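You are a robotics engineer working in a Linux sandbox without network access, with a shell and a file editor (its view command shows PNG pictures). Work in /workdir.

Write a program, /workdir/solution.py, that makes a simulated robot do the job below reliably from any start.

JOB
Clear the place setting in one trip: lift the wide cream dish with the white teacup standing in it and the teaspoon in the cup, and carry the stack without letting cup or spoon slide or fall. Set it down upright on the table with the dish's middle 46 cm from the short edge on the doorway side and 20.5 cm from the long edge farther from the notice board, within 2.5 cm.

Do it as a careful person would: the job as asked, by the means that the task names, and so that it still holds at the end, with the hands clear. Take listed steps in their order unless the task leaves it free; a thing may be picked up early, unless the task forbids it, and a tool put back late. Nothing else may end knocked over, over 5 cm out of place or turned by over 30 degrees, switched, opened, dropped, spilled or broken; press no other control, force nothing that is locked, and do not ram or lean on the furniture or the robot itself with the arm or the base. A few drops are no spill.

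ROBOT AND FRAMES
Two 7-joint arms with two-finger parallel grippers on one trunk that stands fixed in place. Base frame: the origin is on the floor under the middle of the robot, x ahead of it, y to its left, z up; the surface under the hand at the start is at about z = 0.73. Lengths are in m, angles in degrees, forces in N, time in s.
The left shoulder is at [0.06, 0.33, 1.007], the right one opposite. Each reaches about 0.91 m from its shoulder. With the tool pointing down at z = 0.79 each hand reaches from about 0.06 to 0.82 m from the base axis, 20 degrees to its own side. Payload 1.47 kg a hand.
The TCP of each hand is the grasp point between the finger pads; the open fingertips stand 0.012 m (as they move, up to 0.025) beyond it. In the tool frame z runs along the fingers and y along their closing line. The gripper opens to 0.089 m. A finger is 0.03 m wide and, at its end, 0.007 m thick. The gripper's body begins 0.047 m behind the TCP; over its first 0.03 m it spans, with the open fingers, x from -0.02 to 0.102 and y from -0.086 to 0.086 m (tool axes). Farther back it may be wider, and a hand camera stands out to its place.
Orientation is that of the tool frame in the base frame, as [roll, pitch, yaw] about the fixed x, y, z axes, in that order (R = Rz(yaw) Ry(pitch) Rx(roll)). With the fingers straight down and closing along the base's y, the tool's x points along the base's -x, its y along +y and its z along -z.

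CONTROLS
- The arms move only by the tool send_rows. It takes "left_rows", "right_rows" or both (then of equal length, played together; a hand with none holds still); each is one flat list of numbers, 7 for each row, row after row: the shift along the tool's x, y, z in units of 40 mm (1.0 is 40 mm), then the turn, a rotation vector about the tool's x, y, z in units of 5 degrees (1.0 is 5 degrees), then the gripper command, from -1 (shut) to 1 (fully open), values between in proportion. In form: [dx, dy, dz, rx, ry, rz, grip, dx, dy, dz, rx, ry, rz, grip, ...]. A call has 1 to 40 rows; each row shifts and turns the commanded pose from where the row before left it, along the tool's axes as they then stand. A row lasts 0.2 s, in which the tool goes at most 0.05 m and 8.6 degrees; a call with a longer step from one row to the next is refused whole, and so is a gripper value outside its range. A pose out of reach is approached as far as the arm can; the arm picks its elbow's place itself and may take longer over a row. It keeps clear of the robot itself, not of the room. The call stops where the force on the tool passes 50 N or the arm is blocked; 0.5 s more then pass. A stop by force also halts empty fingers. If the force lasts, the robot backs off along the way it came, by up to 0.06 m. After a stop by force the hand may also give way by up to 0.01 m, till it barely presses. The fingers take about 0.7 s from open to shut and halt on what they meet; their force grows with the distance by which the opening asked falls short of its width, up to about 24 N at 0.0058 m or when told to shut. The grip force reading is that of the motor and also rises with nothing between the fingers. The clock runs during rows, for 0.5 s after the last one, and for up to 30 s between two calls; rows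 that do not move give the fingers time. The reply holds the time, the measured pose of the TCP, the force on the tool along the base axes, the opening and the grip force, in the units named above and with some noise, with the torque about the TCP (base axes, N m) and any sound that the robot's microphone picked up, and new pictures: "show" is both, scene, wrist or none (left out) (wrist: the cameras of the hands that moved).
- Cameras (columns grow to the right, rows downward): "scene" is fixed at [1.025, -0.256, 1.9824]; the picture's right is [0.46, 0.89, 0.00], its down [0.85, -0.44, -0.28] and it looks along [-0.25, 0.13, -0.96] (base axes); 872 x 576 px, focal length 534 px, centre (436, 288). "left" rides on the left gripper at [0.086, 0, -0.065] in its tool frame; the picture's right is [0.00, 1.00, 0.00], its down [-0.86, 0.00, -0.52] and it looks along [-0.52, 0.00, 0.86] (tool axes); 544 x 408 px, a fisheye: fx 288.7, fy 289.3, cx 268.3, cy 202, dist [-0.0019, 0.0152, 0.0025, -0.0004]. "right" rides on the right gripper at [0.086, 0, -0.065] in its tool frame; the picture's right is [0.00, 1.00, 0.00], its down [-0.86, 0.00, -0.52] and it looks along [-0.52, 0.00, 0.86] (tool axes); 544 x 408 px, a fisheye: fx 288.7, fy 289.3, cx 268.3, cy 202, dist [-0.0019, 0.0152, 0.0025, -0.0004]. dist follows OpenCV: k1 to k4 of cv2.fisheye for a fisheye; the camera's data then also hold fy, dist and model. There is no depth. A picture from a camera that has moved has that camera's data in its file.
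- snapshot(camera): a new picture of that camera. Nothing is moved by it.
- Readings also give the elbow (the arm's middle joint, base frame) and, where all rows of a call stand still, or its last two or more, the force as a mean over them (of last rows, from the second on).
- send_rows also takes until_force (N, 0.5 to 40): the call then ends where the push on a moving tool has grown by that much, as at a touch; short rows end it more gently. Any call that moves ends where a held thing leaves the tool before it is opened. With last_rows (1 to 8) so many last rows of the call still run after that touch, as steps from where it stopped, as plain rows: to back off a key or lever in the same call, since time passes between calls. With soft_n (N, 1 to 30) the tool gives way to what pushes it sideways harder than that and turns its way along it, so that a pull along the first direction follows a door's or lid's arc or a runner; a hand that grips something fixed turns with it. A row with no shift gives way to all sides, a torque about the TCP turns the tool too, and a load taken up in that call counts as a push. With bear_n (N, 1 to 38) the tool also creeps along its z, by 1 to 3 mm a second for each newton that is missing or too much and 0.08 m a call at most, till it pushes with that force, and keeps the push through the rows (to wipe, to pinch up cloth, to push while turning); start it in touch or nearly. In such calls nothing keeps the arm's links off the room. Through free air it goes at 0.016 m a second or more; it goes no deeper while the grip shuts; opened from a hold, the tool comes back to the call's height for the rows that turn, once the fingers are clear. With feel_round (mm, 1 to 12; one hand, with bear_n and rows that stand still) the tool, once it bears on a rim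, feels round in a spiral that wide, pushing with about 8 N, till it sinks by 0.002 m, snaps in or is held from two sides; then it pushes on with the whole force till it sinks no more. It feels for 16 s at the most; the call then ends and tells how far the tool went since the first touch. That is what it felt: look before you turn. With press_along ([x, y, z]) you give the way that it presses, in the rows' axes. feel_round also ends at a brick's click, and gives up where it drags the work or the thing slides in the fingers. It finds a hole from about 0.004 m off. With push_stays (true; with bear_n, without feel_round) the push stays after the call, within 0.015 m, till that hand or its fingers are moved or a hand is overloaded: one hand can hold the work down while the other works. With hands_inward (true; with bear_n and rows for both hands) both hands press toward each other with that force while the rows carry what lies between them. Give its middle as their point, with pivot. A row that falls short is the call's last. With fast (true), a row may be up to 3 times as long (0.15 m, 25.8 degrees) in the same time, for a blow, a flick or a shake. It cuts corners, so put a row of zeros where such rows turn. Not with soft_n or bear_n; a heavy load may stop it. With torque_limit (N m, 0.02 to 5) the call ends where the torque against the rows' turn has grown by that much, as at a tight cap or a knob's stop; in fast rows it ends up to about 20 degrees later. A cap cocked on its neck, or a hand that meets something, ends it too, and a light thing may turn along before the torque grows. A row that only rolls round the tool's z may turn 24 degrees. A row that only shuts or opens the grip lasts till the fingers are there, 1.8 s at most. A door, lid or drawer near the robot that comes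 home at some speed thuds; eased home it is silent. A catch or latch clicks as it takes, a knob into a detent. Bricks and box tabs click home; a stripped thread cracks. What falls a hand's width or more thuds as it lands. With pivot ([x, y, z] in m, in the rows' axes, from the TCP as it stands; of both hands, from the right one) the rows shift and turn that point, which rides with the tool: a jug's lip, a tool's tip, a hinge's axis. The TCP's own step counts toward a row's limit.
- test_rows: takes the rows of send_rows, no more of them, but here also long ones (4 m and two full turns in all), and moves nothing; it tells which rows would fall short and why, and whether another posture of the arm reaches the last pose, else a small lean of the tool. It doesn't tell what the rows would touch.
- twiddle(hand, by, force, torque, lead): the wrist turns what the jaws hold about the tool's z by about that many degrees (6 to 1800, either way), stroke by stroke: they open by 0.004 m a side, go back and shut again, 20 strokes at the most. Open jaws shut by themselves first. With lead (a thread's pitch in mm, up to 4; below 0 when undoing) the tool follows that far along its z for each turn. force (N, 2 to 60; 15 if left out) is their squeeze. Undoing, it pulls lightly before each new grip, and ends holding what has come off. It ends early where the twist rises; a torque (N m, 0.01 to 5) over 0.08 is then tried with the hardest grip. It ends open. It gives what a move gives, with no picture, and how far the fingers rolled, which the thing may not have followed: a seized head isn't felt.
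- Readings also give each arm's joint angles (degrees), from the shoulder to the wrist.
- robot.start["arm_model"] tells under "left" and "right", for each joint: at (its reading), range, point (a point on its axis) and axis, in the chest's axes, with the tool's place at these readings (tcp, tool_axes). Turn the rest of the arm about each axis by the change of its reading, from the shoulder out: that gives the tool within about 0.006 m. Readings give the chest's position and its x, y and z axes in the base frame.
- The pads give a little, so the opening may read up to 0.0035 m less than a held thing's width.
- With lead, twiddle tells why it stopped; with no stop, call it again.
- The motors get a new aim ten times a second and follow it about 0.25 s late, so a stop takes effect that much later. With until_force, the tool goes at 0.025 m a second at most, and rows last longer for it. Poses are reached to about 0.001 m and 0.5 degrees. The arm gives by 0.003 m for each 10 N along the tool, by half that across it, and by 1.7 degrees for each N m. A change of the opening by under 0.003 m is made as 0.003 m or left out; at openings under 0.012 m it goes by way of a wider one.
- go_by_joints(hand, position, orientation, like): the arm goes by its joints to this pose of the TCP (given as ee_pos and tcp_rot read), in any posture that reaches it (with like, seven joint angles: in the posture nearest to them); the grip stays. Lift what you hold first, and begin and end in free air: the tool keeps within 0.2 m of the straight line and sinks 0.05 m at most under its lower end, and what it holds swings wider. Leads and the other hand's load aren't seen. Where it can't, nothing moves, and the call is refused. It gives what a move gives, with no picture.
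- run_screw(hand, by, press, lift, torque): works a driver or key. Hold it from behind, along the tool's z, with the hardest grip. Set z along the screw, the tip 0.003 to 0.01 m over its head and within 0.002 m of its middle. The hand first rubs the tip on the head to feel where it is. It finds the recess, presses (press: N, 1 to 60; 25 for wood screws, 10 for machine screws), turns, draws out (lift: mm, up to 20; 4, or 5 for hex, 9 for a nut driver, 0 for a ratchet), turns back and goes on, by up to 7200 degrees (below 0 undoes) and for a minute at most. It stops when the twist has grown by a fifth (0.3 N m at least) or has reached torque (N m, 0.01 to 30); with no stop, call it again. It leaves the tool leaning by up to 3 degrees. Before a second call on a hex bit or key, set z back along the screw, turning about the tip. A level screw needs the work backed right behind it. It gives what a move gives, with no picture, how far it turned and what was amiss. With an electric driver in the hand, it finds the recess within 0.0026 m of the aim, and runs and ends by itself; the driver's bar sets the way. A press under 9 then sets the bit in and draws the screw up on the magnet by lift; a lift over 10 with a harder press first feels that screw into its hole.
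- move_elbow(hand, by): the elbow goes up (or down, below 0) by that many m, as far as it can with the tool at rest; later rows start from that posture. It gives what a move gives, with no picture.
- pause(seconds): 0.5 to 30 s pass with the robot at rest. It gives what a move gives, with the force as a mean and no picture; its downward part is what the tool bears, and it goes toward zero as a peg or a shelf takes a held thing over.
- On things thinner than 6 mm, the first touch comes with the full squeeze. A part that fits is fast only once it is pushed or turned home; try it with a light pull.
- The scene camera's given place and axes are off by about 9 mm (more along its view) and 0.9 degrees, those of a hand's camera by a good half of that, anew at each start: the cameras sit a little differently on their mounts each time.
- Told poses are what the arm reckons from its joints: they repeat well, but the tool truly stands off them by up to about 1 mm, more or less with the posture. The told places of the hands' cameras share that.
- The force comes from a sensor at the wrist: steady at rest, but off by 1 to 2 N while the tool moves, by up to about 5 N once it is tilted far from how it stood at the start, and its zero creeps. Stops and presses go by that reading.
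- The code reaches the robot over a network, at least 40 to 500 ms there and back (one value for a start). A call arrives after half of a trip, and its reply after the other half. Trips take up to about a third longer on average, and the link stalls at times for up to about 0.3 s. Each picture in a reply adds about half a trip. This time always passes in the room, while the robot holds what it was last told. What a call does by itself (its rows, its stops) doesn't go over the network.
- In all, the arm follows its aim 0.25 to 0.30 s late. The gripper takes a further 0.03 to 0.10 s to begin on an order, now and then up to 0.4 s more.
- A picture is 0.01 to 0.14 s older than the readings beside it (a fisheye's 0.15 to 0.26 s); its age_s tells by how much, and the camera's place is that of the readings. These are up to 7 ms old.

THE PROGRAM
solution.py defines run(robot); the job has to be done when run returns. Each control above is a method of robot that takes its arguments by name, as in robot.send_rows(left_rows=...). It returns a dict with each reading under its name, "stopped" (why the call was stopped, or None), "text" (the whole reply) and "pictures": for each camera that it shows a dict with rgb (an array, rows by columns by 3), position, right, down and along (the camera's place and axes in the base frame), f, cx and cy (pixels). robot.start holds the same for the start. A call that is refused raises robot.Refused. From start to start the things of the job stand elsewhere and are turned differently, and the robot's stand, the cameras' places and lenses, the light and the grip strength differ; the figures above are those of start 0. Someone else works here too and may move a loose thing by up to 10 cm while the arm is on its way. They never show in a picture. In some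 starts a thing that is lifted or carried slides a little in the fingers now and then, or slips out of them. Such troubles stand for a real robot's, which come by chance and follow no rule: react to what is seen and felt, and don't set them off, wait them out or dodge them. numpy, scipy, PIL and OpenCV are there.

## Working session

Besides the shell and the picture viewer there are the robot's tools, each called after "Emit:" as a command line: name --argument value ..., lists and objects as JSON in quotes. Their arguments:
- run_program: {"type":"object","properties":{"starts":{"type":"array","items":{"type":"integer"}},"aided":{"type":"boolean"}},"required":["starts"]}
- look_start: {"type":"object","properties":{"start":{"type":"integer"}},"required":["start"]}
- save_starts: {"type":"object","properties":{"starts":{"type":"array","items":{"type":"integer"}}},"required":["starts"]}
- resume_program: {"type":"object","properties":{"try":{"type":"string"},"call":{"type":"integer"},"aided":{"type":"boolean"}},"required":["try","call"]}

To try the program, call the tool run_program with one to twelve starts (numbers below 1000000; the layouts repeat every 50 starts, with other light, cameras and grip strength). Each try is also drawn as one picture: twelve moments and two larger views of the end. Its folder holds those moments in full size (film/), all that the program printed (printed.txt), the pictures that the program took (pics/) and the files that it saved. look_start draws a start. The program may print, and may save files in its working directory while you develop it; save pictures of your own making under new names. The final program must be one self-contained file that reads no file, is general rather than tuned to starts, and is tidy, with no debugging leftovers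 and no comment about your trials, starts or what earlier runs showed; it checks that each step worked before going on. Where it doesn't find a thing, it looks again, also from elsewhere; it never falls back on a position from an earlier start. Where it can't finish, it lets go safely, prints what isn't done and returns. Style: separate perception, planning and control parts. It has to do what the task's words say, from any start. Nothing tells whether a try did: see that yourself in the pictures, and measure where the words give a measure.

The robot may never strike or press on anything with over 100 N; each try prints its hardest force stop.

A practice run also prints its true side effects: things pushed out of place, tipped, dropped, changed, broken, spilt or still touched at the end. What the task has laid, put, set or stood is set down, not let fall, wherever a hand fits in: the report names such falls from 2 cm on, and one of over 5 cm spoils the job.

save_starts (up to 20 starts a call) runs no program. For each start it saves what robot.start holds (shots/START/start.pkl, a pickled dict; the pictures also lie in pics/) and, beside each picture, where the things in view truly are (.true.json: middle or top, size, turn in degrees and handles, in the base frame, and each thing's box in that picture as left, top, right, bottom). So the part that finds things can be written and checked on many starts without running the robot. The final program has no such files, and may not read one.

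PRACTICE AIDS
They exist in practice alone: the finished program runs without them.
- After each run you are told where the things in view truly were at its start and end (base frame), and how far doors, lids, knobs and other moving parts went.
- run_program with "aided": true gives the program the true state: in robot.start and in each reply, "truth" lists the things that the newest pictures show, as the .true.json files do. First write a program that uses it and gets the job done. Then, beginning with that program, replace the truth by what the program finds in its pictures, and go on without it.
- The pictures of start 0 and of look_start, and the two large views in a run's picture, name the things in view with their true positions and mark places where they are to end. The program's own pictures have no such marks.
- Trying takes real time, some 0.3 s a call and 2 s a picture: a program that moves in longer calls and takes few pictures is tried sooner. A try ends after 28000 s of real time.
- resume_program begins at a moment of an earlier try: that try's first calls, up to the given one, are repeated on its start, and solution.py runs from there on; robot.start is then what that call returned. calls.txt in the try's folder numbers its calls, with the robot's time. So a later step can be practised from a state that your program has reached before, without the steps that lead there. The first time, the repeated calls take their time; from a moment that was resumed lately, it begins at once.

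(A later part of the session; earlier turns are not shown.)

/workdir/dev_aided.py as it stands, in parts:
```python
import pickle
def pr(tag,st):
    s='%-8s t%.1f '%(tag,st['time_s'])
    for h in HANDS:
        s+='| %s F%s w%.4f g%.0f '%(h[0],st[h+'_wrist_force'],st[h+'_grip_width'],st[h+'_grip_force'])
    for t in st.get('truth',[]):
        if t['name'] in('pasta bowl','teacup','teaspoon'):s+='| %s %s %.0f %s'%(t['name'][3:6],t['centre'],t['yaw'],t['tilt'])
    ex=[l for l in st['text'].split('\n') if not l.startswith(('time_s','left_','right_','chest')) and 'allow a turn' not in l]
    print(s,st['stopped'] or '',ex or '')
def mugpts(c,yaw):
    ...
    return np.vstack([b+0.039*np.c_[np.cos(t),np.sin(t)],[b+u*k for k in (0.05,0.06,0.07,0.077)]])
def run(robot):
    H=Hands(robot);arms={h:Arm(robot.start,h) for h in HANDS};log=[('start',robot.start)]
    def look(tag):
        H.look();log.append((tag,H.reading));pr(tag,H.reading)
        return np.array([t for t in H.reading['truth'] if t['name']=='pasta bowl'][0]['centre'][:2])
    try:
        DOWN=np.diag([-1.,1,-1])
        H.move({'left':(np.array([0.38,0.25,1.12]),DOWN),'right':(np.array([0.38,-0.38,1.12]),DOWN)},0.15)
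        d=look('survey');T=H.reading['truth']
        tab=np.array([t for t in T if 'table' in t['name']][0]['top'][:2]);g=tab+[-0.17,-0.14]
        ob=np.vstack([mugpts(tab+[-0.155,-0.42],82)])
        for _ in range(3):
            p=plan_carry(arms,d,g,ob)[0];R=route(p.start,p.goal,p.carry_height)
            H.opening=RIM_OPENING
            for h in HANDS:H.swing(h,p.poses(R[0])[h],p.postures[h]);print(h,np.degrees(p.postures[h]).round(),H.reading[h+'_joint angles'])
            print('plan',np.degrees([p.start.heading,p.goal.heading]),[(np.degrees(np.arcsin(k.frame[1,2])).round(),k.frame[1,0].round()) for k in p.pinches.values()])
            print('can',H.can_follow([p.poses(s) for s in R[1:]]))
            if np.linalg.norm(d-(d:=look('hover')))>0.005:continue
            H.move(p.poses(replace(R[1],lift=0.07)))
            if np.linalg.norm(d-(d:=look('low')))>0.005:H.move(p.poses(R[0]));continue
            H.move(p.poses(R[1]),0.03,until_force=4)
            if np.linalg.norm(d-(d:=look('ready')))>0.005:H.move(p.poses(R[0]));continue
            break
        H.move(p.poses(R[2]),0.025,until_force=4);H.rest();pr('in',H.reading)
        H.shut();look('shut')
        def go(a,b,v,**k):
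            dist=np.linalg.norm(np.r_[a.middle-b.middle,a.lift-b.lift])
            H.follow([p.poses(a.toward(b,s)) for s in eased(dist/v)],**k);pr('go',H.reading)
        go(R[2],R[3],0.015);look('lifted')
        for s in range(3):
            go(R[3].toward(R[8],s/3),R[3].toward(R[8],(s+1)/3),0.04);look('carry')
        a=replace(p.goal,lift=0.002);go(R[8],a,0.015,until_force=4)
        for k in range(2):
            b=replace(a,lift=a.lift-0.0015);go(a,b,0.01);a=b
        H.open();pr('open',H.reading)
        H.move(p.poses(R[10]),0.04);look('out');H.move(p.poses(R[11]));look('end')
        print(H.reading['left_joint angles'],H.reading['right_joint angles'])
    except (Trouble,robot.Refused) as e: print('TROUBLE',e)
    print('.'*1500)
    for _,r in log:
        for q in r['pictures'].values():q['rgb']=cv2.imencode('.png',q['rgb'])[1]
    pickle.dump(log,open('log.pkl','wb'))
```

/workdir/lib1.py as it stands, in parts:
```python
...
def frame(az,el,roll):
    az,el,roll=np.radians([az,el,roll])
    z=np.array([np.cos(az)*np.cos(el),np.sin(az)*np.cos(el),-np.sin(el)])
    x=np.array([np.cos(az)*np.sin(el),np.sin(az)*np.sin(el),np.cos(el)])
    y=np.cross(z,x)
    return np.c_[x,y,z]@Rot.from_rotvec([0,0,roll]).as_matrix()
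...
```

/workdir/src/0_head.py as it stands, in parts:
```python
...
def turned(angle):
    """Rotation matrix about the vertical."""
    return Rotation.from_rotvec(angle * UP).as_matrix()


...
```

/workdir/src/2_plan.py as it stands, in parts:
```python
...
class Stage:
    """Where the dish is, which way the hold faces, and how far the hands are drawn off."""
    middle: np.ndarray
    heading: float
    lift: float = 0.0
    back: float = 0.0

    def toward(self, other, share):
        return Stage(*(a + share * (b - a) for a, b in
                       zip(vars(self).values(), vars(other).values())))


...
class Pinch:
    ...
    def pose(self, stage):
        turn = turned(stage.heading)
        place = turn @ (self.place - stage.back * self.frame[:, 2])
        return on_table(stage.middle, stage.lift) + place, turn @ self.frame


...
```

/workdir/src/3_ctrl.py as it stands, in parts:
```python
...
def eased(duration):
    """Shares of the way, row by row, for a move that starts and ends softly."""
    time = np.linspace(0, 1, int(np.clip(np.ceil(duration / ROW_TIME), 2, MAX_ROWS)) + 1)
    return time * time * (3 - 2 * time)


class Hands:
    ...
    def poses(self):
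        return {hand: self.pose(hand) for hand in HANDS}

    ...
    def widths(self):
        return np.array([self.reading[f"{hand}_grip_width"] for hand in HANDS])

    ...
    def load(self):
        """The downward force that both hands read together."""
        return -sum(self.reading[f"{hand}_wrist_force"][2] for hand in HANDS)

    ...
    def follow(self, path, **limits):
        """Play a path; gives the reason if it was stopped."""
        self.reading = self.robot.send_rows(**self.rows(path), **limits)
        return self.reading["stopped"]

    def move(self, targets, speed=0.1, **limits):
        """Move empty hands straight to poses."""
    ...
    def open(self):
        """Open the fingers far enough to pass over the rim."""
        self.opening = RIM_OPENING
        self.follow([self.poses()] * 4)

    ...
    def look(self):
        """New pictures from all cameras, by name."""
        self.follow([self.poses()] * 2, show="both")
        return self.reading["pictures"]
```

View /workdir/v/a.png

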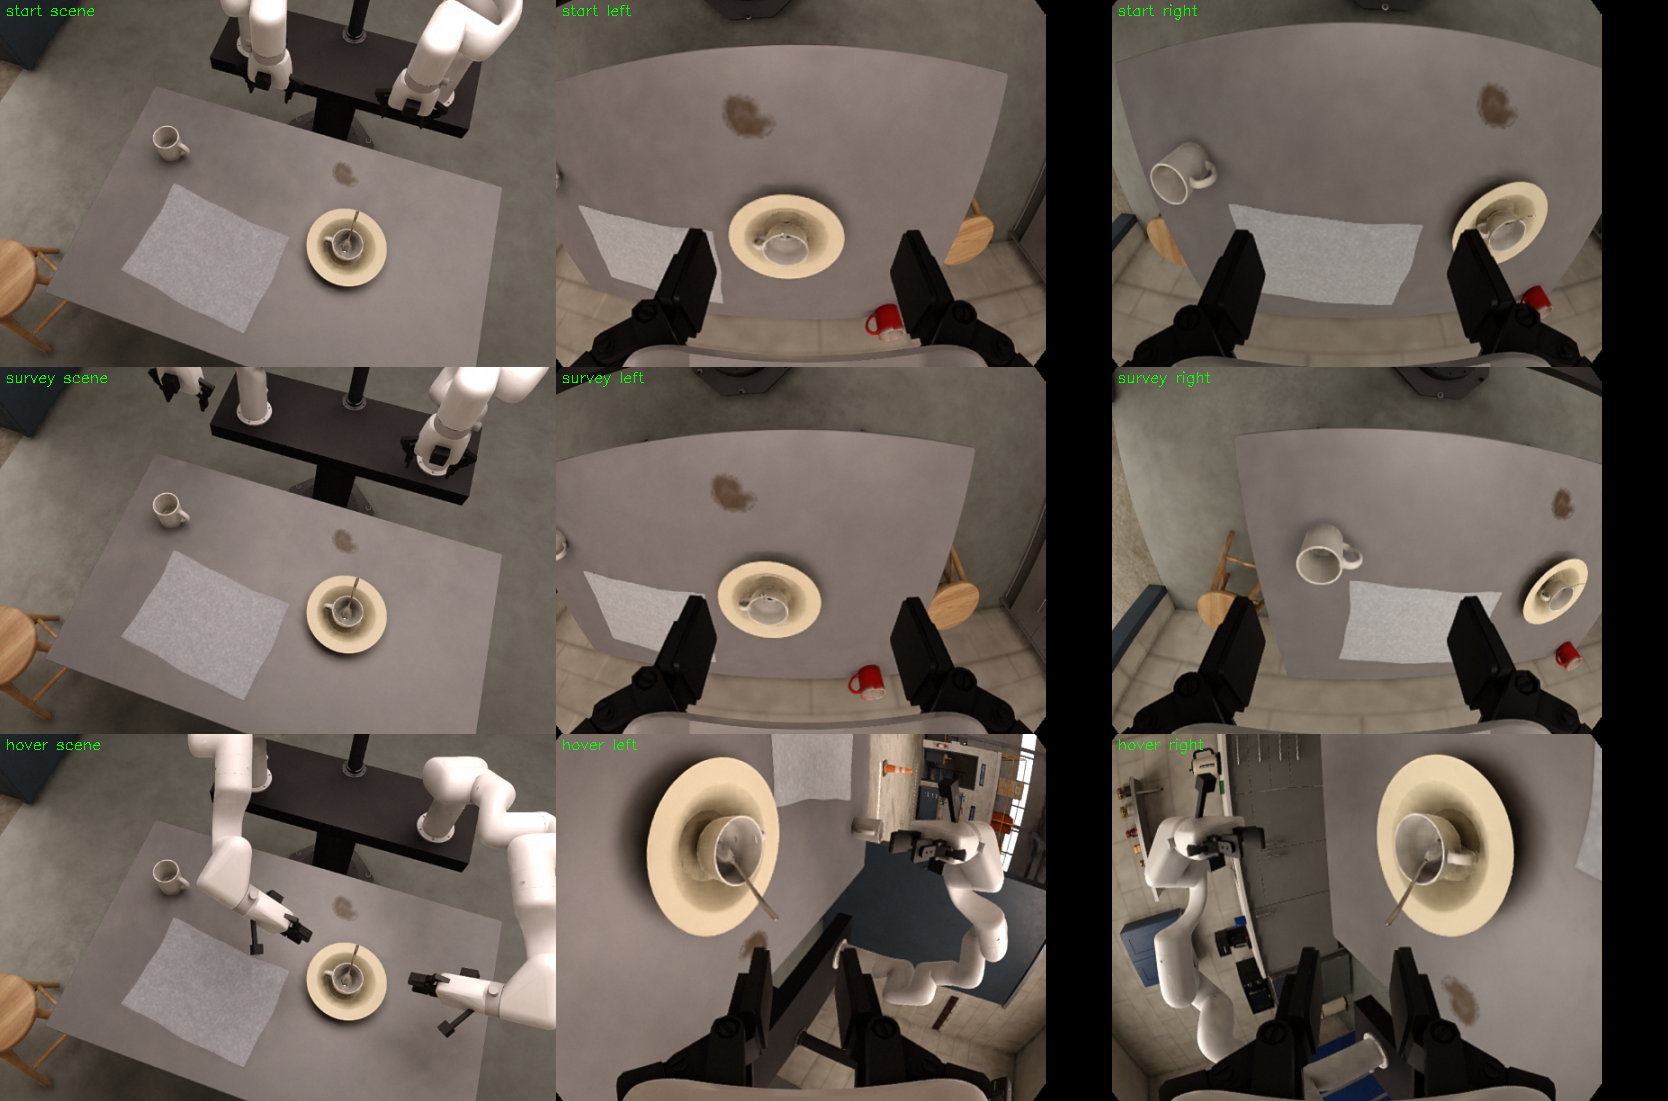

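```bash
cd /workdir && python - <<'E'
import re
s=open('dev_aided.py').read()
s=s.replace("    print('.'*1500)\n","    print('SUMMARY',' '.join(summ))\n")
s=s.replace("""        H.move({'left':(np.array([0.38,0.25,1.12]),DOWN),'right':(np.array([0.38,-0.38,1.12]),DOWN)},0.15)""",
"""        H.move({'left':(np.array([0.38,0.25,1.12]),turned(-0.2)@DOWN),'right':(np.array([0.38,-0.38,1.12]),turned(-0.45)@DOWN)},0.15)
        print('J7',H.reading['left_joint angles'],H.reading['right_joint angles'])""")
s=s.replace("log=[('start',robot.start)]","log=[('start',robot.start)];summ=[]")
s=s.replace("pr(tag,H.reading)\n        return","pr(tag,H.reading);summ.append('%s:%s'%(tag,(H.widths()*1000).round(1)) if tag in('shut','lifted','carry') else '')\n        return")
s=s.replace("    except (Trouble,robot.Refused) as e: print('TROUBLE',e)","    except (Trouble,robot.Refused,IndexError) as e: summ.append('TROUBLE %s'%e)")
# keep the long print in a file, only the summary on screen
s=s.replace("    print(s,st['stopped'] or '',ex or '')","    print(s,st['stopped'] or '',ex or '',file=OUT,flush=True)")
s=s.replace("import pickle\n","import pickle\nOUT=open('trace.txt','w')\n")
s=s.replace(";print(h,np.degrees(p.postures[h]).round(),H.reading[h+'_joint angles'])","")
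s=s.replace("        print(H.reading['left_joint angles'],H.reading['right_joint angles'])\n","")
s=s.replace("[(np.degrees(np.arcsin(k.frame[1,2])).round(),k.frame[1,0].round()) for k in p.pinches.values()]","[(int(np.degrees(np.arcsin(k.frame[1,2]))),int(k.frame[1,0].round())) for k in p.pinches.values()]")
s=s.replace("OUT=open('trace.txt','w')\n","").replace("def run(robot):\n","def run(robot):\n    global OUT;OUT=open('trace.txt','w')\n")
open('dev_aided.py','w').write(s)
E
cat src/0_head.py src/2_plan.py src/3_ctrl.py dev_aided.py > solution.py && python -c "import solution"
```

```text
(no output)
```

Emit:
run_program --starts '[9,10,11,12,13,15,16,17,18,19,50,64]' --aided true

```text
start 9: the program ran to its end; ended at 64 s after 30 calls; force stops 0; side effects: none; picture: runs/014_start9/film.png
truly, at the start (base frame, m): pasta bowl middle [0.531, 0.13, 0.752], turned -90.0 degrees; canteen table top top [0.705, -0.05, 0.73], turned -90.0 degrees; teaspoon middle [0.493, 0.13, 0.795], turned 0.0 degrees; teacup middle [0.531, 0.118, 0.767], turned -90.0 degrees; mug middle [0.55, -0.47, 0.777], turned 82.0 degrees
truly, at the end (base frame, m): pasta bowl middle [0.536, -0.193, 0.752], turned -104.0 degrees; canteen table top top [0.705, -0.05, 0.73], turned -90.0 degrees; teaspoon middle [0.506, -0.186, 0.791], turned -14.0 degrees; teacup middle [0.533, -0.205, 0.767], turned -104.0 degrees; mug middle [0.55, -0.47, 0.777], turned 82.0 degrees; tea towel middle [0.83, -0.249, 0.731], its own corners [[0.651, -0.436, 0.731], [0.951, -0.471, 0.731], [1.001, -0.071, 0.731], [0.702, -0.037, 0.731]], 100% lying open
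J7 [44.9, -30.6, -21.7, 117.7, -10.8, 91.0, -165.6] [60.0, -46.2, -40.7, 116.7, -28.8, 100.3, -130.8]
plan [75. 61.] [(0, -1), (0, 1)]
can True
SUMMARY     shut:[10.  10.4] lifted:[ 9.5 10. ] carry:[ 8.3 10. ] carry:[ 7.1 10. ] carry:[ 7.1 10. ]

start 10: the program ran to its end; ended at 66 s after 30 calls; force stops 0; side effects: none; picture: runs/014_start10/film.png
truly, at the start (base frame, m): pasta bowl middle [0.55, 0.217, 0.752], turned -90.0 degrees; canteen table top top [0.655, 0.0, 0.73], turned -90.0 degrees; teaspoon middle [0.513, 0.217, 0.795], turned 0.0 degrees; teacup middle [0.55, 0.205, 0.767], turned -90.0 degrees; mug middle [0.5, -0.42, 0.777], turned 82.0 degrees; tea towel middle [0.78, -0.199, 0.731], its own corners [[0.601, -0.386, 0.731], [0.901, -0.421, 0.731], [0.951, -0.021, 0.731], [0.652, 0.013, 0.731]], 100% lying open
truly, at the end (base frame, m): pasta bowl middle [0.485, -0.14, 0.752], turned -96.0 degrees; canteen table top top [0.655, 0.0, 0.73], turned -90.0 degrees; teaspoon middle [0.448, -0.137, 0.794], turned -5.0 degrees; mug middle [0.5, -0.42, 0.777], turned 82.0 degrees; teacup middle [0.484, -0.152, 0.767], turned -96.0 degrees; tea towel middle [0.78, -0.199, 0.731], its own corners [[0.601, -0.386, 0.731], [0.901, -0.421, 0.731], [0.951, -0.021, 0.731], [0.652, 0.013, 0.731]], 100% lying open
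J7 [38.4, -29.3, -17.3, 117.7, -8.3, 90.6, -168.1] [23.9, -32.0, -22.5, 118.4, -11.8, 91.6, -150.1]
plan [75. 69.] [(0, -1), (0, 1)]
can True
SUMMARY     shut:[9.9 9.9] lifted:[10.3 10.3] carry:[10.3 10.3] carry:[10.3 10.3] carry:[10.3 10.3]

start 11: the program ran to its end; ended at 67 s after 30 calls; force stops 0; side effects: none; picture: runs/014_start11/film.png
truly, at the start (base frame, m): pasta bowl middle [0.387, 0.18, 0.752], turned -90.0 degrees; canteen table top top [0.655, 0.0, 0.73], turned -90.0 degrees; teaspoon middle [0.349, 0.18, 0.795], turned 0.0 degrees; teacup middle [0.387, 0.168, 0.767], turned -90.0 degrees; mug middle [0.5, -0.42, 0.777], turned 82.0 degrees
truly, at the end (base frame, m): pasta bowl middle [0.485, -0.14, 0.752], turned -106.0 degrees; canteen table top top [0.655, 0.0, 0.73], turned -90.0 degrees; teaspoon middle [0.45, -0.129, 0.794], turned -16.0 degrees; mug middle [0.5, -0.42, 0.777], turned 82.0 degrees; teacup middle [0.482, -0.151, 0.767], turned -106.0 degrees; tea towel middle [0.78, -0.199, 0.731], its own corners [[0.601, -0.386, 0.731], [0.901, -0.42, 0.731], [0.951, -0.021, 0.731], [0.652, 0.014, 0.731]], 100% lying open
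J7 [38.4, -29.2, -17.1, 117.6, -8.4, 90.5, -167.9] [26.6, -32.9, -24.3, 118.3, -12.8, 91.9, -148.7]
plan [85. 69.] [(0, 1), (0, 1)]
can True
SUMMARY     shut:[10.3 10.8] lifted:[10.3 10.8] carry:[10.8 10.8] carry:[10.8 10.8] carry:[10.8 10.8]

start 12: the program ran to its end; ended at 71 s after 30 calls; force stops 0; side effects: none; picture: runs/014_start12/film.png
truly, at the start (base frame, m): pasta bowl middle [0.514, 0.18, 0.752], turned -90.0 degrees; canteen table top top [0.705, 0.0, 0.73], turned -90.0 degrees; teaspoon middle [0.476, 0.18, 0.795], turned 0.0 degrees; teacup middle [0.514, 0.168, 0.767], turned -90.0 degrees; mug middle [0.55, -0.42, 0.777], turned 82.0 degrees
truly, at the end (base frame, m): pasta bowl middle [0.535, -0.142, 0.752], turned -93.0 degrees; canteen table top top [0.705, 0.0, 0.73], turned -90.0 degrees; teaspoon middle [0.504, -0.139, 0.791], turned -3.0 degrees; teacup middle [0.534, -0.153, 0.767], turned -93.0 degrees; mug middle [0.55, -0.42, 0.777], turned 82.0 degrees; tea towel middle [0.83, -0.199, 0.731], its own corners [[0.651, -0.386, 0.731], [0.951, -0.421, 0.731], [1.001, -0.021, 0.731], [0.702, 0.013, 0.731]], 100% lying open
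J7 [53.3, -32.4, -27.0, 117.4, -14.1, 92.0, -161.7] [57.2, -44.5, -39.9, 116.6, -27.0, 99.4, -132.8]
plan [65. 61.] [(0, -1), (0, 1)]
can True
SUMMARY     shut:[10.5 10.5] lifted:[10.1  9.5] carry:[10.5  9.5] carry:[6.6 8.8] carry:[5.3 8.8]

start 13: the program ran to its end; ended at 67 s after 30 calls; force stops 0; side effects: none; picture: runs/014_start13/film.png
truly, at the start (base frame, m): pasta bowl middle [0.463, 0.18, 0.752], turned -90.0 degrees; canteen table top top [0.755, 0.0, 0.73], turned -90.0 degrees; teaspoon middle [0.425, 0.18, 0.795], turned 0.0 degrees; teacup middle [0.463, 0.168, 0.767], turned -90.0 degrees; mug middle [0.6, -0.42, 0.777], turned 82.0 degrees
truly, at the end (base frame, m): pasta bowl middle [0.586, -0.141, 0.752], turned -96.0 degrees; canteen table top top [0.755, 0.0, 0.73], turned -90.0 degrees; teaspoon middle [0.555, -0.138, 0.791], turned -6.0 degrees; mug middle [0.6, -0.42, 0.777], turned 82.0 degrees; teacup middle [0.585, -0.153, 0.767], turned -96.0 degrees; tea towel middle [0.88, -0.199, 0.731], its own corners [[0.701, -0.386, 0.731], [1.001, -0.421, 0.731], [1.051, -0.021, 0.731], [0.752, 0.013, 0.731]], 100% lying open
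J7 [38.3, -29.7, -17.2, 117.9, -8.3, 90.3, -168.3] [58.0, -45.3, -40.1, 116.9, -27.5, 99.4, -131.8]
plan [75. 69.] [(0, -1), (0, 1)]
can True
SUMMARY     shut:[9.9 9.9] lifted:[8.7 9.3] carry:[8.7 8.7] carry:[9.3 8.7] carry:[9.3 8.7]

start 15: the program ran to its end; ended at 75 s after 30 calls; force stops 0; side effects: none; picture: runs/014_start15/film.png
truly, at the start (base frame, m): pasta bowl middle [0.443, 0.13, 0.752], turned -90.0 degrees; canteen table top top [0.705, -0.05, 0.73], turned -90.0 degrees; teaspoon middle [0.405, 0.13, 0.795], turned 0.0 degrees; teacup middle [0.443, 0.118, 0.767], turned -90.0 degrees; mug middle [0.55, -0.47, 0.777], turned 82.0 degrees; mug middle [0.793, 0.412, 0.777], turned -90.0 degrees
truly, at the end (base frame, m): pasta bowl middle [0.535, -0.191, 0.752], turned -114.0 degrees; canteen table top top [0.705, -0.05, 0.73], turned -90.0 degrees; teaspoon middle [0.501, -0.176, 0.794], turned -24.0 degrees; teacup middle [0.53, -0.202, 0.767], turned -114.0 degrees; mug middle [0.55, -0.47, 0.777], turned 82.0 degrees; tea towel middle [0.83, -0.249, 0.731], its own corners [[0.651, -0.436, 0.731], [0.951, -0.471, 0.731], [1.001, -0.071, 0.731], [0.702, -0.037, 0.731]], 100% lying open
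J7 [72.7, -39.7, -37.5, 116.8, -23.2, 95.9, -151.9] [60.3, -46.5, -40.9, 116.5, -28.7, 100.4, -130.6]
plan [85. 61.] [(0, -1), (0, 1)]
can True
SUMMARY     shut:[10.5 10. ] lifted:[10.5 10. ] carry:[10.5 10. ] carry:[10.5 10. ] carry:[10.5 10. ]

start 16: the program ran to its end; ended at 70 s after 30 calls; force stops 0; side effects: none; picture: runs/014_start16/film.png
truly, at the start (base frame, m): pasta bowl middle [0.491, 0.18, 0.752], turned -90.0 degrees; canteen table top top [0.655, 0.0, 0.73], turned -90.0 degrees; teaspoon middle [0.453, 0.18, 0.795], turned 0.0 degrees; teacup middle [0.491, 0.168, 0.767], turned -90.0 degrees; mug middle [0.5, -0.42, 0.777], turned 82.0 degrees
truly, at the end (base frame, m): pasta bowl middle [0.486, -0.143, 0.752], turned -96.0 degrees; canteen table top top [0.655, 0.0, 0.73], turned -90.0 degrees; teaspoon middle [0.455, -0.14, 0.791], turned -6.0 degrees; mug middle [0.5, -0.42, 0.777], turned 82.0 degrees; teacup middle [0.485, -0.155, 0.767], turned -96.0 degrees; tea towel middle [0.78, -0.199, 0.731], its own corners [[0.601, -0.386, 0.731], [0.901, -0.421, 0.731], [0.951, -0.021, 0.731], [0.652, 0.013, 0.731]], 100% lying open
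J7 [38.2, -29.5, -17.2, 117.9, -8.2, 90.4, -168.3] [60.4, -46.3, -40.8, 116.5, -28.9, 100.5, -130.4]
plan [75. 69.] [(0, -1), (0, 1)]
can True
SUMMARY     shut:[10.3 10.3] lifted:[10.3  9.9] carry:[10.3 10.3] carry:[7.9 9.9] carry:[7.9 9.9]

start 17: the program ran to its end; ended at 80 s after 30 calls; force stops 0; side effects: none; picture: runs/014_start17/film.png
truly, at the start (base frame, m): pasta bowl middle [0.65, 0.262, 0.752], turned -90.0 degrees; canteen table top top [0.755, 0.05, 0.73], turned -90.0 degrees; mug middle [0.6, -0.37, 0.777], turned 82.0 degrees; teaspoon middle [0.613, 0.262, 0.795], turned 0.0 degrees; teacup middle [0.65, 0.25, 0.767], turned -90.0 degrees
truly, at the end (base frame, m): pasta bowl middle [0.59, -0.081, 0.752], turned -104.0 degrees; canteen table top top [0.755, 0.05, 0.73], turned -90.0 degrees; teaspoon middle [0.56, -0.073, 0.791], turned -14.0 degrees; teacup middle [0.587, -0.093, 0.767], turned -104.0 degrees; mug middle [0.6, -0.37, 0.777], turned 82.0 degrees; tea towel middle [0.88, -0.149, 0.731], its own corners [[0.701, -0.336, 0.731], [1.001, -0.371, 0.731], [1.051, 0.029, 0.731], [0.752, 0.063, 0.731]], 100% lying open
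J7 [37.8, -29.3, -16.9, 117.8, -8.0, 90.4, -168.3] [63.5, -48.7, -41.8, 116.4, -30.6, 101.8, -128.5]
plan [75. 61.] [(-19, -1), (0, 1)]
can True
SUMMARY     shut:[10.7 10. ] lifted:[10.7 10. ] carry:[10.   8.1] carry:[9.6 6.3] carry:[9.6 5.6]

start 18: the program ran to its end; ended at 66 s after 30 calls; force stops 0; side effects: none; picture: runs/014_start18/film.png
truly, at the start (base frame, m): pasta bowl middle [0.505, 0.13, 0.752], turned -90.0 degrees; canteen table top top [0.705, -0.05, 0.73], turned -90.0 degrees; teaspoon middle [0.467, 0.13, 0.795], turned 0.0 degrees; teacup middle [0.505, 0.118, 0.767], turned -90.0 degrees; mug middle [0.55, -0.47, 0.777], turned 82.0 degrees
truly, at the end (base frame, m): pasta bowl middle [0.535, -0.189, 0.752], turned -104.0 degrees; canteen table top top [0.705, -0.05, 0.73], turned -90.0 degrees; teaspoon middle [0.499, -0.181, 0.794], turned -13.0 degrees; teacup middle [0.532, -0.201, 0.767], turned -104.0 degrees; mug middle [0.55, -0.47, 0.777], turned 82.0 degrees; tea towel middle [0.83, -0.249, 0.731], its own corners [[0.651, -0.436, 0.731], [0.951, -0.471, 0.731], [1.001, -0.071, 0.731], [0.702, -0.037, 0.731]], 100% lying open
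J7 [38.4, -29.5, -17.3, 117.8, -8.4, 90.4, -168.3] [59.9, -46.3, -40.8, 116.7, -28.6, 100.1, -130.7]
plan [75. 61.] [(0, -1), (0, 1)]
can True
SUMMARY     shut:[10.  10.4] lifted:[10.  10.4] carry:[10.  10.4] carry:[ 9.6 10.4] carry:[ 9.6 10.4]

start 19: the program ran to its end; ended at 64 s after 30 calls; force stops 0; side effects: none; picture: runs/014_start19/film.png
truly, at the start (base frame, m): pasta bowl middle [0.55, 0.241, 0.752], turned -90.0 degrees; canteen table top top [0.655, 0.0, 0.73], turned -90.0 degrees; teaspoon middle [0.513, 0.241, 0.795], turned 0.0 degrees; teacup middle [0.55, 0.229, 0.767], turned -90.0 degrees; mug middle [0.5, -0.42, 0.777], turned 82.0 degrees
truly, at the end (base frame, m): pasta bowl middle [0.486, -0.14, 0.752], turned -104.0 degrees; canteen table top top [0.655, 0.0, 0.73], turned -90.0 degrees; teaspoon middle [0.45, -0.131, 0.794], turned -14.0 degrees; teacup middle [0.483, -0.152, 0.767], turned -104.0 degrees; mug middle [0.5, -0.42, 0.777], turned 82.0 degrees; tea towel middle [0.78, -0.199, 0.731], its own corners [[0.601, -0.386, 0.731], [0.901, -0.421, 0.731], [0.951, -0.021, 0.731], [0.652, 0.013, 0.731]], 100% lying open
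J7 [35.4, -29.1, -15.3, 117.8, -7.2, 90.2, -169.6] [60.0, -46.4, -40.6, 116.7, -28.6, 100.3, -130.6]
plan [75. 61.] [(0, -1), (0, 1)]
can True
SUMMARY     shut:[9.7 9.9] lifted:[ 9.9 10.3] carry:[ 9.9 10.8] carry:[ 9.7 10.8] carry:[ 9.7 10.8]

start 50: the program ran to its end; ended at 73 s after 30 calls; force stops 0; side effects: none; picture: runs/014_start50/film.png
truly, at the start (base frame, m): pasta bowl middle [0.612, 0.18, 0.752], turned -90.0 degrees; canteen table top top [0.655, 0.0, 0.73], turned -90.0 degrees; teaspoon middle [0.574, 0.18, 0.795], turned 0.0 degrees; teacup middle [0.612, 0.168, 0.767], turned -90.0 degrees; mug middle [0.5, -0.42, 0.777], turned 82.0 degrees
truly, at the end (base frame, m): pasta bowl middle [0.489, -0.136, 0.752], turned -96.0 degrees; canteen table top top [0.655, 0.0, 0.73], turned -90.0 degrees; teaspoon middle [0.458, -0.133, 0.791], turned -5.0 degrees; mug middle [0.5, -0.42, 0.777], turned 82.0 degrees; teacup middle [0.488, -0.148, 0.767], turned -96.0 degrees; tea towel middle [0.78, -0.199, 0.731], its own corners [[0.601, -0.386, 0.731], [0.901, -0.421, 0.731], [0.951, -0.021, 0.731], [0.652, 0.013, 0.731]], 100% lying open
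J7 [38.3, -29.2, -17.4, 117.5, -8.1, 90.6, -168.6] [60.2, -46.5, -40.9, 116.5, -28.7, 100.4, -130.4]
plan [75. 69.] [(0, -1), (0, 1)]
can True
SUMMARY     shut:[9.6 9.9] lifted:[9.6 8.3] carry:[9.6 8.3] carry:[9.6 8.3] carry:[8.8 6. ]

start 64: the program ran to its end; ended at 65 s after 30 calls; force stops 0; side effects: none; picture: runs/014_start64/film.png
truly, at the start (base frame, m): pasta bowl middle [0.65, 0.324, 0.752], turned -90.0 degrees; canteen table top top [0.755, 0.05, 0.73], turned -90.0 degrees; teaspoon middle [0.613, 0.324, 0.795], turned 0.0 degrees; teacup middle [0.65, 0.312, 0.767], turned -90.0 degrees
truly, at the end (base frame, m): pasta bowl middle [0.585, -0.09, 0.752], turned -104.0 degrees; canteen table top top [0.755, 0.05, 0.73], turned -90.0 degrees; teaspoon middle [0.549, -0.081, 0.794], turned -13.0 degrees; teacup middle [0.582, -0.101, 0.767], turned -104.0 degrees; mug middle [0.6, -0.37, 0.777], turned 82.0 degrees; tea towel middle [0.88, -0.149, 0.731], its own corners [[0.701, -0.336, 0.731], [1.001, -0.371, 0.731], [1.051, 0.029, 0.731], [0.752, 0.063, 0.731]], 100% lying open
J7 [65.0, -36.3, -33.7, 117.1, -19.3, 93.9, -156.0] [19.0, -31.2, -19.4, 118.5, -9.8, 91.1, -152.4]
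plan [75. 61.] [(-19, -1), (0, 1)]
can True
SUMMARY     shut:[11.1 10.5] lifted:[11.7 10.8] carry:[11.7 10.8] carry:[11.7 10.8] carry:[11.7 10.5]
```

```bash
cd /workdir && python - <<'E'
import pickle,numpy as np,glob
from scipy.spatial.transform import Rotation as R
for run in ['014_start%d'%s for s in (9,10,12,13,16,17,18,50)]:
    log=pickle.load(open(f'runs/{run}/log.pkl','rb'))
    print(run)
    for tag,r in log:
        if tag not in('shut','lifted','carry'):continue
        d=[t for t in r['truth'] if t['name']=='pasta bowl'][0]
        sp=[t for t in r['truth'] if t['name']=='teaspoon']
        out='%-6s'%tag
        for h in('left','right'):
            F=R.from_euler('xyz',r[h+'_tcp_rot'],degrees=True).as_matrix()
            out+=' | %s %s w%.1f g%.0f Fz%.1f sl%.1f'%(h[0],(F.T@(np.array(d['centre'])-r[h+'_ee_pos'])*1000).round(0),r[h+'_grip_width']*1e3,r[h+'_grip_force'],F[:,2]@r[h+'_wrist_force'],np.degrees(np.arcsin(-F[2,2])))
        print(out,'sep %.1f'%(1e3*np.linalg.norm(np.array(r['left_ee_pos'])-r['right_ee_pos'])),'tilt',d['tilt'],'spoon',sp[0]['tilt'] if sp else None)
E
```

```text
014_start9
shut   | l [ -0.  30. 111.] w10.0 g21 Fz-2.9 sl28.8 | r [ -1.  30. 111.] w10.4 g19 Fz-1.4 sl29.1 sep 223.4 tilt 0 spoon 48
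lifted | l [ -0.  32. 112.] w9.5 g28 Fz-0.4 sl28.9 | r [ -0.  30. 111.] w10.0 g28 Fz-0.0 sl29.1 sep 224.6 tilt 1 spoon 48
carry  | l [  1.  33. 115.] w8.3 g28 Fz-2.9 sl29.2 | r [ -1.  30. 111.] w10.0 g28 Fz-3.1 sl29.1 sep 228.0 tilt 1 spoon 43
carry  | l [  0.  33. 117.] w7.1 g28 Fz-4.7 sl29.3 | r [ -2.  30. 111.] w10.0 g28 Fz-4.3 sl29.0 sep 230.1 tilt 0 spoon 43
carry  | l [ -0.  34. 118.] w7.1 g28 Fz-4.2 sl29.4 | r [ -1.  30. 111.] w10.0 g28 Fz-3.6 sl29.1 sep 230.6 tilt 1 spoon 43
014_start10
shut   | l [  1.  30. 111.] w9.9 g17 Fz-1.5 sl29.3 | r [ -1.  30. 111.] w9.9 g28 Fz-1.6 sl29.0 sep 223.5 tilt 0 spoon 48
lifted | l [  1.  32. 110.] w10.3 g18 Fz3.9 sl29.9 | r [ -1.  32. 111.] w10.3 g28 Fz2.5 sl29.6 sep 223.4 tilt 0 spoon 48
carry  | l [  0.  32. 110.] w10.3 g18 Fz3.3 sl30.2 | r [ -1.  32. 111.] w10.3 g28 Fz2.1 sl30.0 sep 223.6 tilt 0 spoon 48
carry  | l [  2.  32. 110.] w10.3 g18 Fz3.1 sl30.2 | r [ -1.  32. 111.] w10.3 g28 Fz1.7 sl30.1 sep 223.2 tilt 0 spoon 48
carry  | l [  2.  32. 111.] w10.3 g18 Fz3.4 sl30.1 | r [ -1.  31. 111.] w10.3 g28 Fz1.8 sl30.0 sep 223.3 tilt 0 spoon 48
014_start12
shut   | l [ -0.  31. 111.] w10.5 g20 Fz-1.1 sl29.3 | r [  0.  32. 111.] w10.5 g20 Fz-0.8 sl29.4 sep 224.0 tilt 0 spoon 48
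lifted | l [  0.  31. 111.] w10.1 g28 Fz1.7 sl29.2 | r [ -0.  30. 112.] w9.5 g28 Fz0.0 sl28.7 sep 224.8 tilt 0 spoon 48
carry  | l [  0.  31. 111.] w10.5 g28 Fz1.8 sl29.5 | r [ -0.  30. 112.] w9.5 g29 Fz0.9 sl28.8 sep 224.5 tilt 0 spoon 48
carry  | l [ -1.  35. 119.] w6.6 g28 Fz-5.2 sl30.5 | r [  0.  32. 114.] w8.8 g28 Fz-7.2 sl30.1 sep 235.3 tilt 0 spoon 43
carry  | l [ -2.  38. 121.] w5.3 g27 Fz-6.8 sl31.1 | r [  1.  33. 114.] w8.8 g27 Fz-8.6 sl30.2 sep 238.3 tilt 1 spoon 44
014_start13
shut   | l [ -1.  31. 111.] w9.9 g28 Fz-1.8 sl28.9 | r [  1.  31. 111.] w9.9 g28 Fz-0.7 sl28.8 sep 224.0 tilt 0 spoon 48
lifted | l [  0.  33. 113.] w8.7 g28 Fz-2.3 sl29.5 | r [  1.  31. 113.] w9.3 g28 Fz-2.9 sl29.1 sep 229.4 tilt 0 spoon 43
carry  | l [  0.  34. 114.] w8.7 g27 Fz-2.1 sl29.3 | r [  0.  31. 113.] w8.7 g28 Fz-2.8 sl29.1 sep 229.4 tilt 1 spoon 44
carry  | l [ -1.  34. 114.] w9.3 g28 Fz-2.1 sl29.5 | r [  1.  29. 113.] w8.7 g28 Fz-2.1 sl28.9 sep 229.1 tilt 1 spoon 44
carry  | l [  0.  35. 114.] w9.3 g28 Fz-1.0 sl29.5 | r [  0.  29. 113.] w8.7 g28 Fz-1.6 sl28.9 sep 229.2 tilt 1 spoon 44
014_start16
shut   | l [  1.  32. 111.] w10.3 g17 Fz-0.9 sl29.5 | r [ -2.  31. 110.] w10.3 g17 Fz-0.7 sl29.2 sep 223.4 tilt 0 spoon 48
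lifted | l [  0.  32. 111.] w10.3 g26 Fz0.2 sl29.8 | r [ -1.  31. 111.] w9.9 g26 Fz0.3 sl29.5 sep 223.6 tilt 0 spoon 48
carry  | l [  1.  33. 110.] w10.3 g26 Fz0.4 sl29.9 | r [ -2.  32. 111.] w10.3 g26 Fz0.3 sl29.9 sep 223.7 tilt 0 spoon 48
carry  | l [  1.  34. 116.] w7.9 g26 Fz-2.3 sl29.5 | r [ -1.  30. 111.] w9.9 g26 Fz-2.4 sl30.0 sep 229.0 tilt 1 spoon 44
carry  | l [  1.  34. 115.] w7.9 g26 Fz-1.7 sl29.5 | r [ -1.  31. 111.] w9.9 g26 Fz-2.0 sl30.0 sep 229.0 tilt 1 spoon 44
014_start17
shut   | l [-45.  36. 105.] w10.7 g17 Fz-1.6 sl29.5 | r [ -2.  31. 111.] w10.0 g22 Fz2.4 sl29.0 sep 228.1 tilt 0 spoon 48
lifted | l [-44.  36. 104.] w10.7 g17 Fz2.1 sl29.8 | r [ -2.  31. 112.] w10.0 g22 Fz2.8 sl28.8 sep 228.0 tilt 0 spoon 48
carry  | l [-45.  32. 106.] w10.0 g25 Fz-2.6 sl29.4 | r [  1.  36. 116.] w8.1 g18 Fz0.6 sl29.5 sep 234.1 tilt 2 spoon 43
carry  | l [-46.  32. 107.] w9.6 g24 Fz-4.7 sl29.6 | r [  2.  39. 119.] w6.3 g13 Fz-0.8 sl30.1 sep 238.2 tilt 2 spoon 43
carry  | l [-46.  32. 106.] w9.6 g24 Fz-5.4 sl29.8 | r [  2.  40. 121.] w5.6 g11 Fz-1.5 sl30.0 sep 240.2 tilt 2 spoon 43
014_start18
shut   | l [  0.  30. 110.] w10.0 g28 Fz-0.7 sl28.8 | r [ -0.  29. 111.] w10.4 g28 Fz-0.6 sl28.6 sep 222.8 tilt 0 spoon 48
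lifted | l [  0.  29. 111.] w10.0 g28 Fz3.4 sl28.8 | r [ -0.  29. 111.] w10.4 g28 Fz3.5 sl28.6 sep 222.8 tilt 0 spoon 48
carry  | l [ -0.  29. 111.] w10.0 g28 Fz4.0 sl28.8 | r [ -0.  29. 111.] w10.4 g28 Fz4.1 sl28.6 sep 222.7 tilt 0 spoon 48
carry  | l [  0.  29. 112.] w9.6 g28 Fz3.3 sl28.7 | r [ -0.  29. 111.] w10.4 g28 Fz3.4 sl28.5 sep 223.1 tilt 1 spoon 48
carry  | l [ -0.  28. 112.] w9.6 g29 Fz3.8 sl28.6 | r [ -0.  30. 111.] w10.4 g28 Fz3.7 sl28.6 sep 223.3 tilt 1 spoon 48
014_start50
shut   | l [  0.  29. 111.] w9.6 g28 Fz-1.1 sl29.0 | r [ -1.  29. 112.] w9.9 g28 Fz1.2 sl28.6 sep 223.6 tilt 0 spoon 48
lifted | l [  0.  29. 112.] w9.6 g28 Fz-1.0 sl29.3 | r [  1.  33. 115.] w8.3 g28 Fz-0.1 sl29.3 sep 228.2 tilt 1 spoon 43
carry  | l [  1.  29. 112.] w9.6 g28 Fz-2.5 sl29.1 | r [  0.  33. 116.] w8.3 g28 Fz-0.2 sl29.3 sep 228.6 tilt 1 spoon 44
carry  | l [  1.  29. 111.] w9.6 g28 Fz-2.5 sl29.0 | r [  0.  33. 116.] w8.3 g28 Fz-0.7 sl29.2 sep 228.8 tilt 0 spoon 43
carry  | l [  1.  30. 113.] w8.8 g26 Fz-6.8 sl29.3 | r [  1.  35. 121.] w6.0 g28 Fz-4.4 sl29.8 sep 235.5 tilt 0 spoon 43
```

```bash
cd /workdir && python - <<'E'
s=open('src/2_plan.py').read()
s=s.replace('''    """Where the dish is, which way the hold faces, and how far the hands are drawn off."""''','''    """Where the dish is, which way the hold faces, and how far the hands draw off or press in."""''')
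s=s.replace("    back: float = 0.0\n","    back: float = 0.0\n    press: float = 0.0\n")
s=s.replace("""        place = turn @ (self.place - stage.back * self.frame[:, 2])
""","""        inward = -np.sign(self.place[0]) * np.array([1.0, 0.0, 0.0])
        place = turn @ (self.place - stage.back * self.frame[:, 2] + stage.press * inward)
""")
open('src/2_plan.py','w').write(s)
s=open('dev_aided.py').read()
s=s.replace("""        go(R[2],R[3],0.015);look('lifted')
""","""        PR=0.005
        b=replace(R[2],press=PR);H.follow([p.poses(R[2].toward(b,s)) for s in eased(1.4)]);look('pressed')
        R[2:10]=[replace(k,press=PR) for k in R[2:10]]
        go(R[2],R[3],0.015);look('lifted')
""")
s=s.replace("a=replace(p.goal,lift=0.002);","a=replace(p.goal,lift=0.002,press=PR);")
s=s.replace("        H.open();pr('open'","        b=replace(a,press=0);H.follow([p.poses(a.toward(b,s)) for s in eased(1.4)]);look('eased')\n        H.open();pr('open'")
s=s.replace("        print('J7',H.reading['left_joint angles'],H.reading['right_joint angles'])\n","")
open('dev_aided.py','w').write(s)
E
cat > slips.py <<'E'
import pickle,numpy as np,sys
from scipy.spatial.transform import Rotation as R
for run in sys.argv[1:]:
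    log=pickle.load(open(f'{run}/log.pkl','rb'))
    print(run)
    for tag,r in log:
        if tag not in('shut','pressed','lifted','carry','eased','end'):continue
        d=[t for t in r['truth'] if t['name']=='pasta bowl'][0]
        sp=[t for t in r['truth'] if t['name']=='teaspoon']
        out='%-7s'%tag
        for h in('left','right'):
            F=R.from_euler('xyz',r[h+'_tcp_rot'],degrees=True).as_matrix()
            out+=' | %s %s w%.1f g%.0f Fz%.1f'%(h[0],(F.T@(np.array(d['centre'])-r[h+'_ee_pos'])*1000).round(0).astype(int),r[h+'_grip_width']*1e3,r[h+'_grip_force'],F[:,2]@r[h+'_wrist_force'])
        u=np.array(r['left_ee_pos'])-r['right_ee_pos'];n=np.linalg.norm(u)
        print(out,'sep %.1f sq %.1f'%(1e3*n,(np.array(r['left_wrist_force'])-r['right_wrist_force'])@u/n/2),'z',d['centre'][2],'t',d['tilt'],'sp',sp[0]['tilt'] if sp else None)
E
cat src/0_head.py src/2_plan.py src/3_ctrl.py dev_aided.py > solution.py && python -c "import solution"
```

```text
(no output)
```

Emit:
run_program --starts '[4,12,17,50]' --aided true

```text
start 4: the program ran to its end; ended at 81 s after 34 calls; force stops 0; side effects: none; picture: runs/015_start4/film.png
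truly, at the start (base frame, m): pasta bowl middle [0.686, 0.18, 0.752], turned -90.0 degrees; canteen table top top [0.705, 0.0, 0.73], turned -90.0 degrees; teaspoon middle [0.648, 0.18, 0.795], turned 0.0 degrees; teacup middle [0.686, 0.168, 0.767], turned -90.0 degrees; mug middle [0.55, -0.42, 0.777], turned 82.0 degrees
truly, at the end (base frame, m): pasta bowl middle [0.537, -0.137, 0.752], turned -113.0 degrees; canteen table top top [0.705, 0.0, 0.73], turned -90.0 degrees; teaspoon middle [0.509, -0.125, 0.791], turned -23.0 degrees; teacup middle [0.533, -0.148, 0.767], turned -113.0 degrees; mug middle [0.55, -0.42, 0.777], turned 82.0 degrees; tea towel middle [0.83, -0.199, 0.731], its own corners [[0.651, -0.386, 0.731], [0.951, -0.42, 0.731], [1.001, -0.021, 0.731], [0.702, 0.014, 0.731]], 100% lying open
plan [85. 61.] [(0, -1), (0, -1)]
can True
SUMMARY     shut:[10.  10.4]  lifted:[10.  11.2] carry:[10.   8.4] carry:[10.   8.4] carry:[10.  8.]

start 12: the program ran to its end; ended at 77 s after 34 calls; force stops 0; side effects: none; picture: runs/015_start12/film.png
truly, at the start (base frame, m): pasta bowl middle [0.514, 0.18, 0.752], turned -90.0 degrees; canteen table top top [0.705, 0.0, 0.73], turned -90.0 degrees; teaspoon middle [0.476, 0.18, 0.795], turned 0.0 degrees; teacup middle [0.514, 0.168, 0.767], turned -90.0 degrees; mug middle [0.55, -0.42, 0.777], turned 82.0 degrees
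truly, at the end (base frame, m): pasta bowl middle [0.54, -0.137, 0.752], turned -93.0 degrees; canteen table top top [0.705, 0.0, 0.73], turned -90.0 degrees; teaspoon middle [0.509, -0.135, 0.791], turned -2.0 degrees; teacup middle [0.539, -0.149, 0.767], turned -93.0 degrees; mug middle [0.55, -0.42, 0.777], turned 82.0 degrees; tea towel middle [0.83, -0.199, 0.731], its own corners [[0.651, -0.386, 0.731], [0.951, -0.421, 0.731], [1.001, -0.021, 0.731], [0.702, 0.013, 0.731]], 100% lying open
plan [65. 61.] [(0, -1), (0, 1)]
can True
SUMMARY     shut:[10.1 10.5]  lifted:[10.1 10.1] carry:[10.1  8.8] carry:[10.1  7.7] carry:[10.1  7.7]

start 17: the program ran to its end; ended at 88 s after 34 calls; force stops 0; side effects: none; picture: runs/015_start17/film.png
truly, at the start (base frame, m): pasta bowl middle [0.65, 0.262, 0.752], turned -90.0 degrees; canteen table top top [0.755, 0.05, 0.73], turned -90.0 degrees; mug middle [0.6, -0.37, 0.777], turned 82.0 degrees; teaspoon middle [0.613, 0.262, 0.795], turned 0.0 degrees; teacup middle [0.65, 0.25, 0.767], turned -90.0 degrees
truly, at the end (base frame, m): pasta bowl middle [0.585, -0.09, 0.752], turned -104.0 degrees; canteen table top top [0.755, 0.05, 0.73], turned -90.0 degrees; teaspoon middle [0.555, -0.082, 0.791], turned -14.0 degrees; teacup middle [0.582, -0.101, 0.767], turned -104.0 degrees; mug middle [0.6, -0.37, 0.777], turned 82.0 degrees; tea towel middle [0.88, -0.149, 0.731], its own corners [[0.701, -0.336, 0.731], [1.001, -0.371, 0.731], [1.051, 0.029, 0.731], [0.752, 0.063, 0.731]], 100% lying open
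plan [75. 61.] [(-19, -1), (0, 1)]
can True
SUMMARY     shut:[11.1 10. ]  lifted:[11.1 10. ] carry:[ 9.2 10. ] carry:[ 9.2 10. ] carry:[9.6 9.6]

start 50: the program ran to its end; ended at 80 s after 34 calls; force stops 0; side effects: none; picture: runs/015_start50/film.png
truly, at the start (base frame, m): pasta bowl middle [0.612, 0.18, 0.752], turned -90.0 degrees; canteen table top top [0.655, 0.0, 0.73], turned -90.0 degrees; teaspoon middle [0.574, 0.18, 0.795], turned 0.0 degrees; teacup middle [0.612, 0.168, 0.767], turned -90.0 degrees; mug middle [0.5, -0.42, 0.777], turned 82.0 degrees
truly, at the end (base frame, m): pasta bowl middle [0.487, -0.138, 0.752], turned -96.0 degrees; canteen table top top [0.655, 0.0, 0.73], turned -90.0 degrees; teaspoon middle [0.45, -0.134, 0.794], turned -5.0 degrees; mug middle [0.5, -0.42, 0.777], turned 82.0 degrees; teacup middle [0.486, -0.15, 0.767], turned -96.0 degrees; tea towel middle [0.78, -0.199, 0.731], its own corners [[0.601, -0.386, 0.731], [0.901, -0.421, 0.731], [0.951, -0.021, 0.731], [0.652, 0.013, 0.731]], 100% lying open
plan [75. 69.] [(0, -1), (0, 1)]
can True
SUMMARY     shut:[9.6 9.9]  lifted:[ 9.1 10.4] carry:[9.6 9.9] carry:[9.6 9.9] carry:[9.9 8.3]
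```

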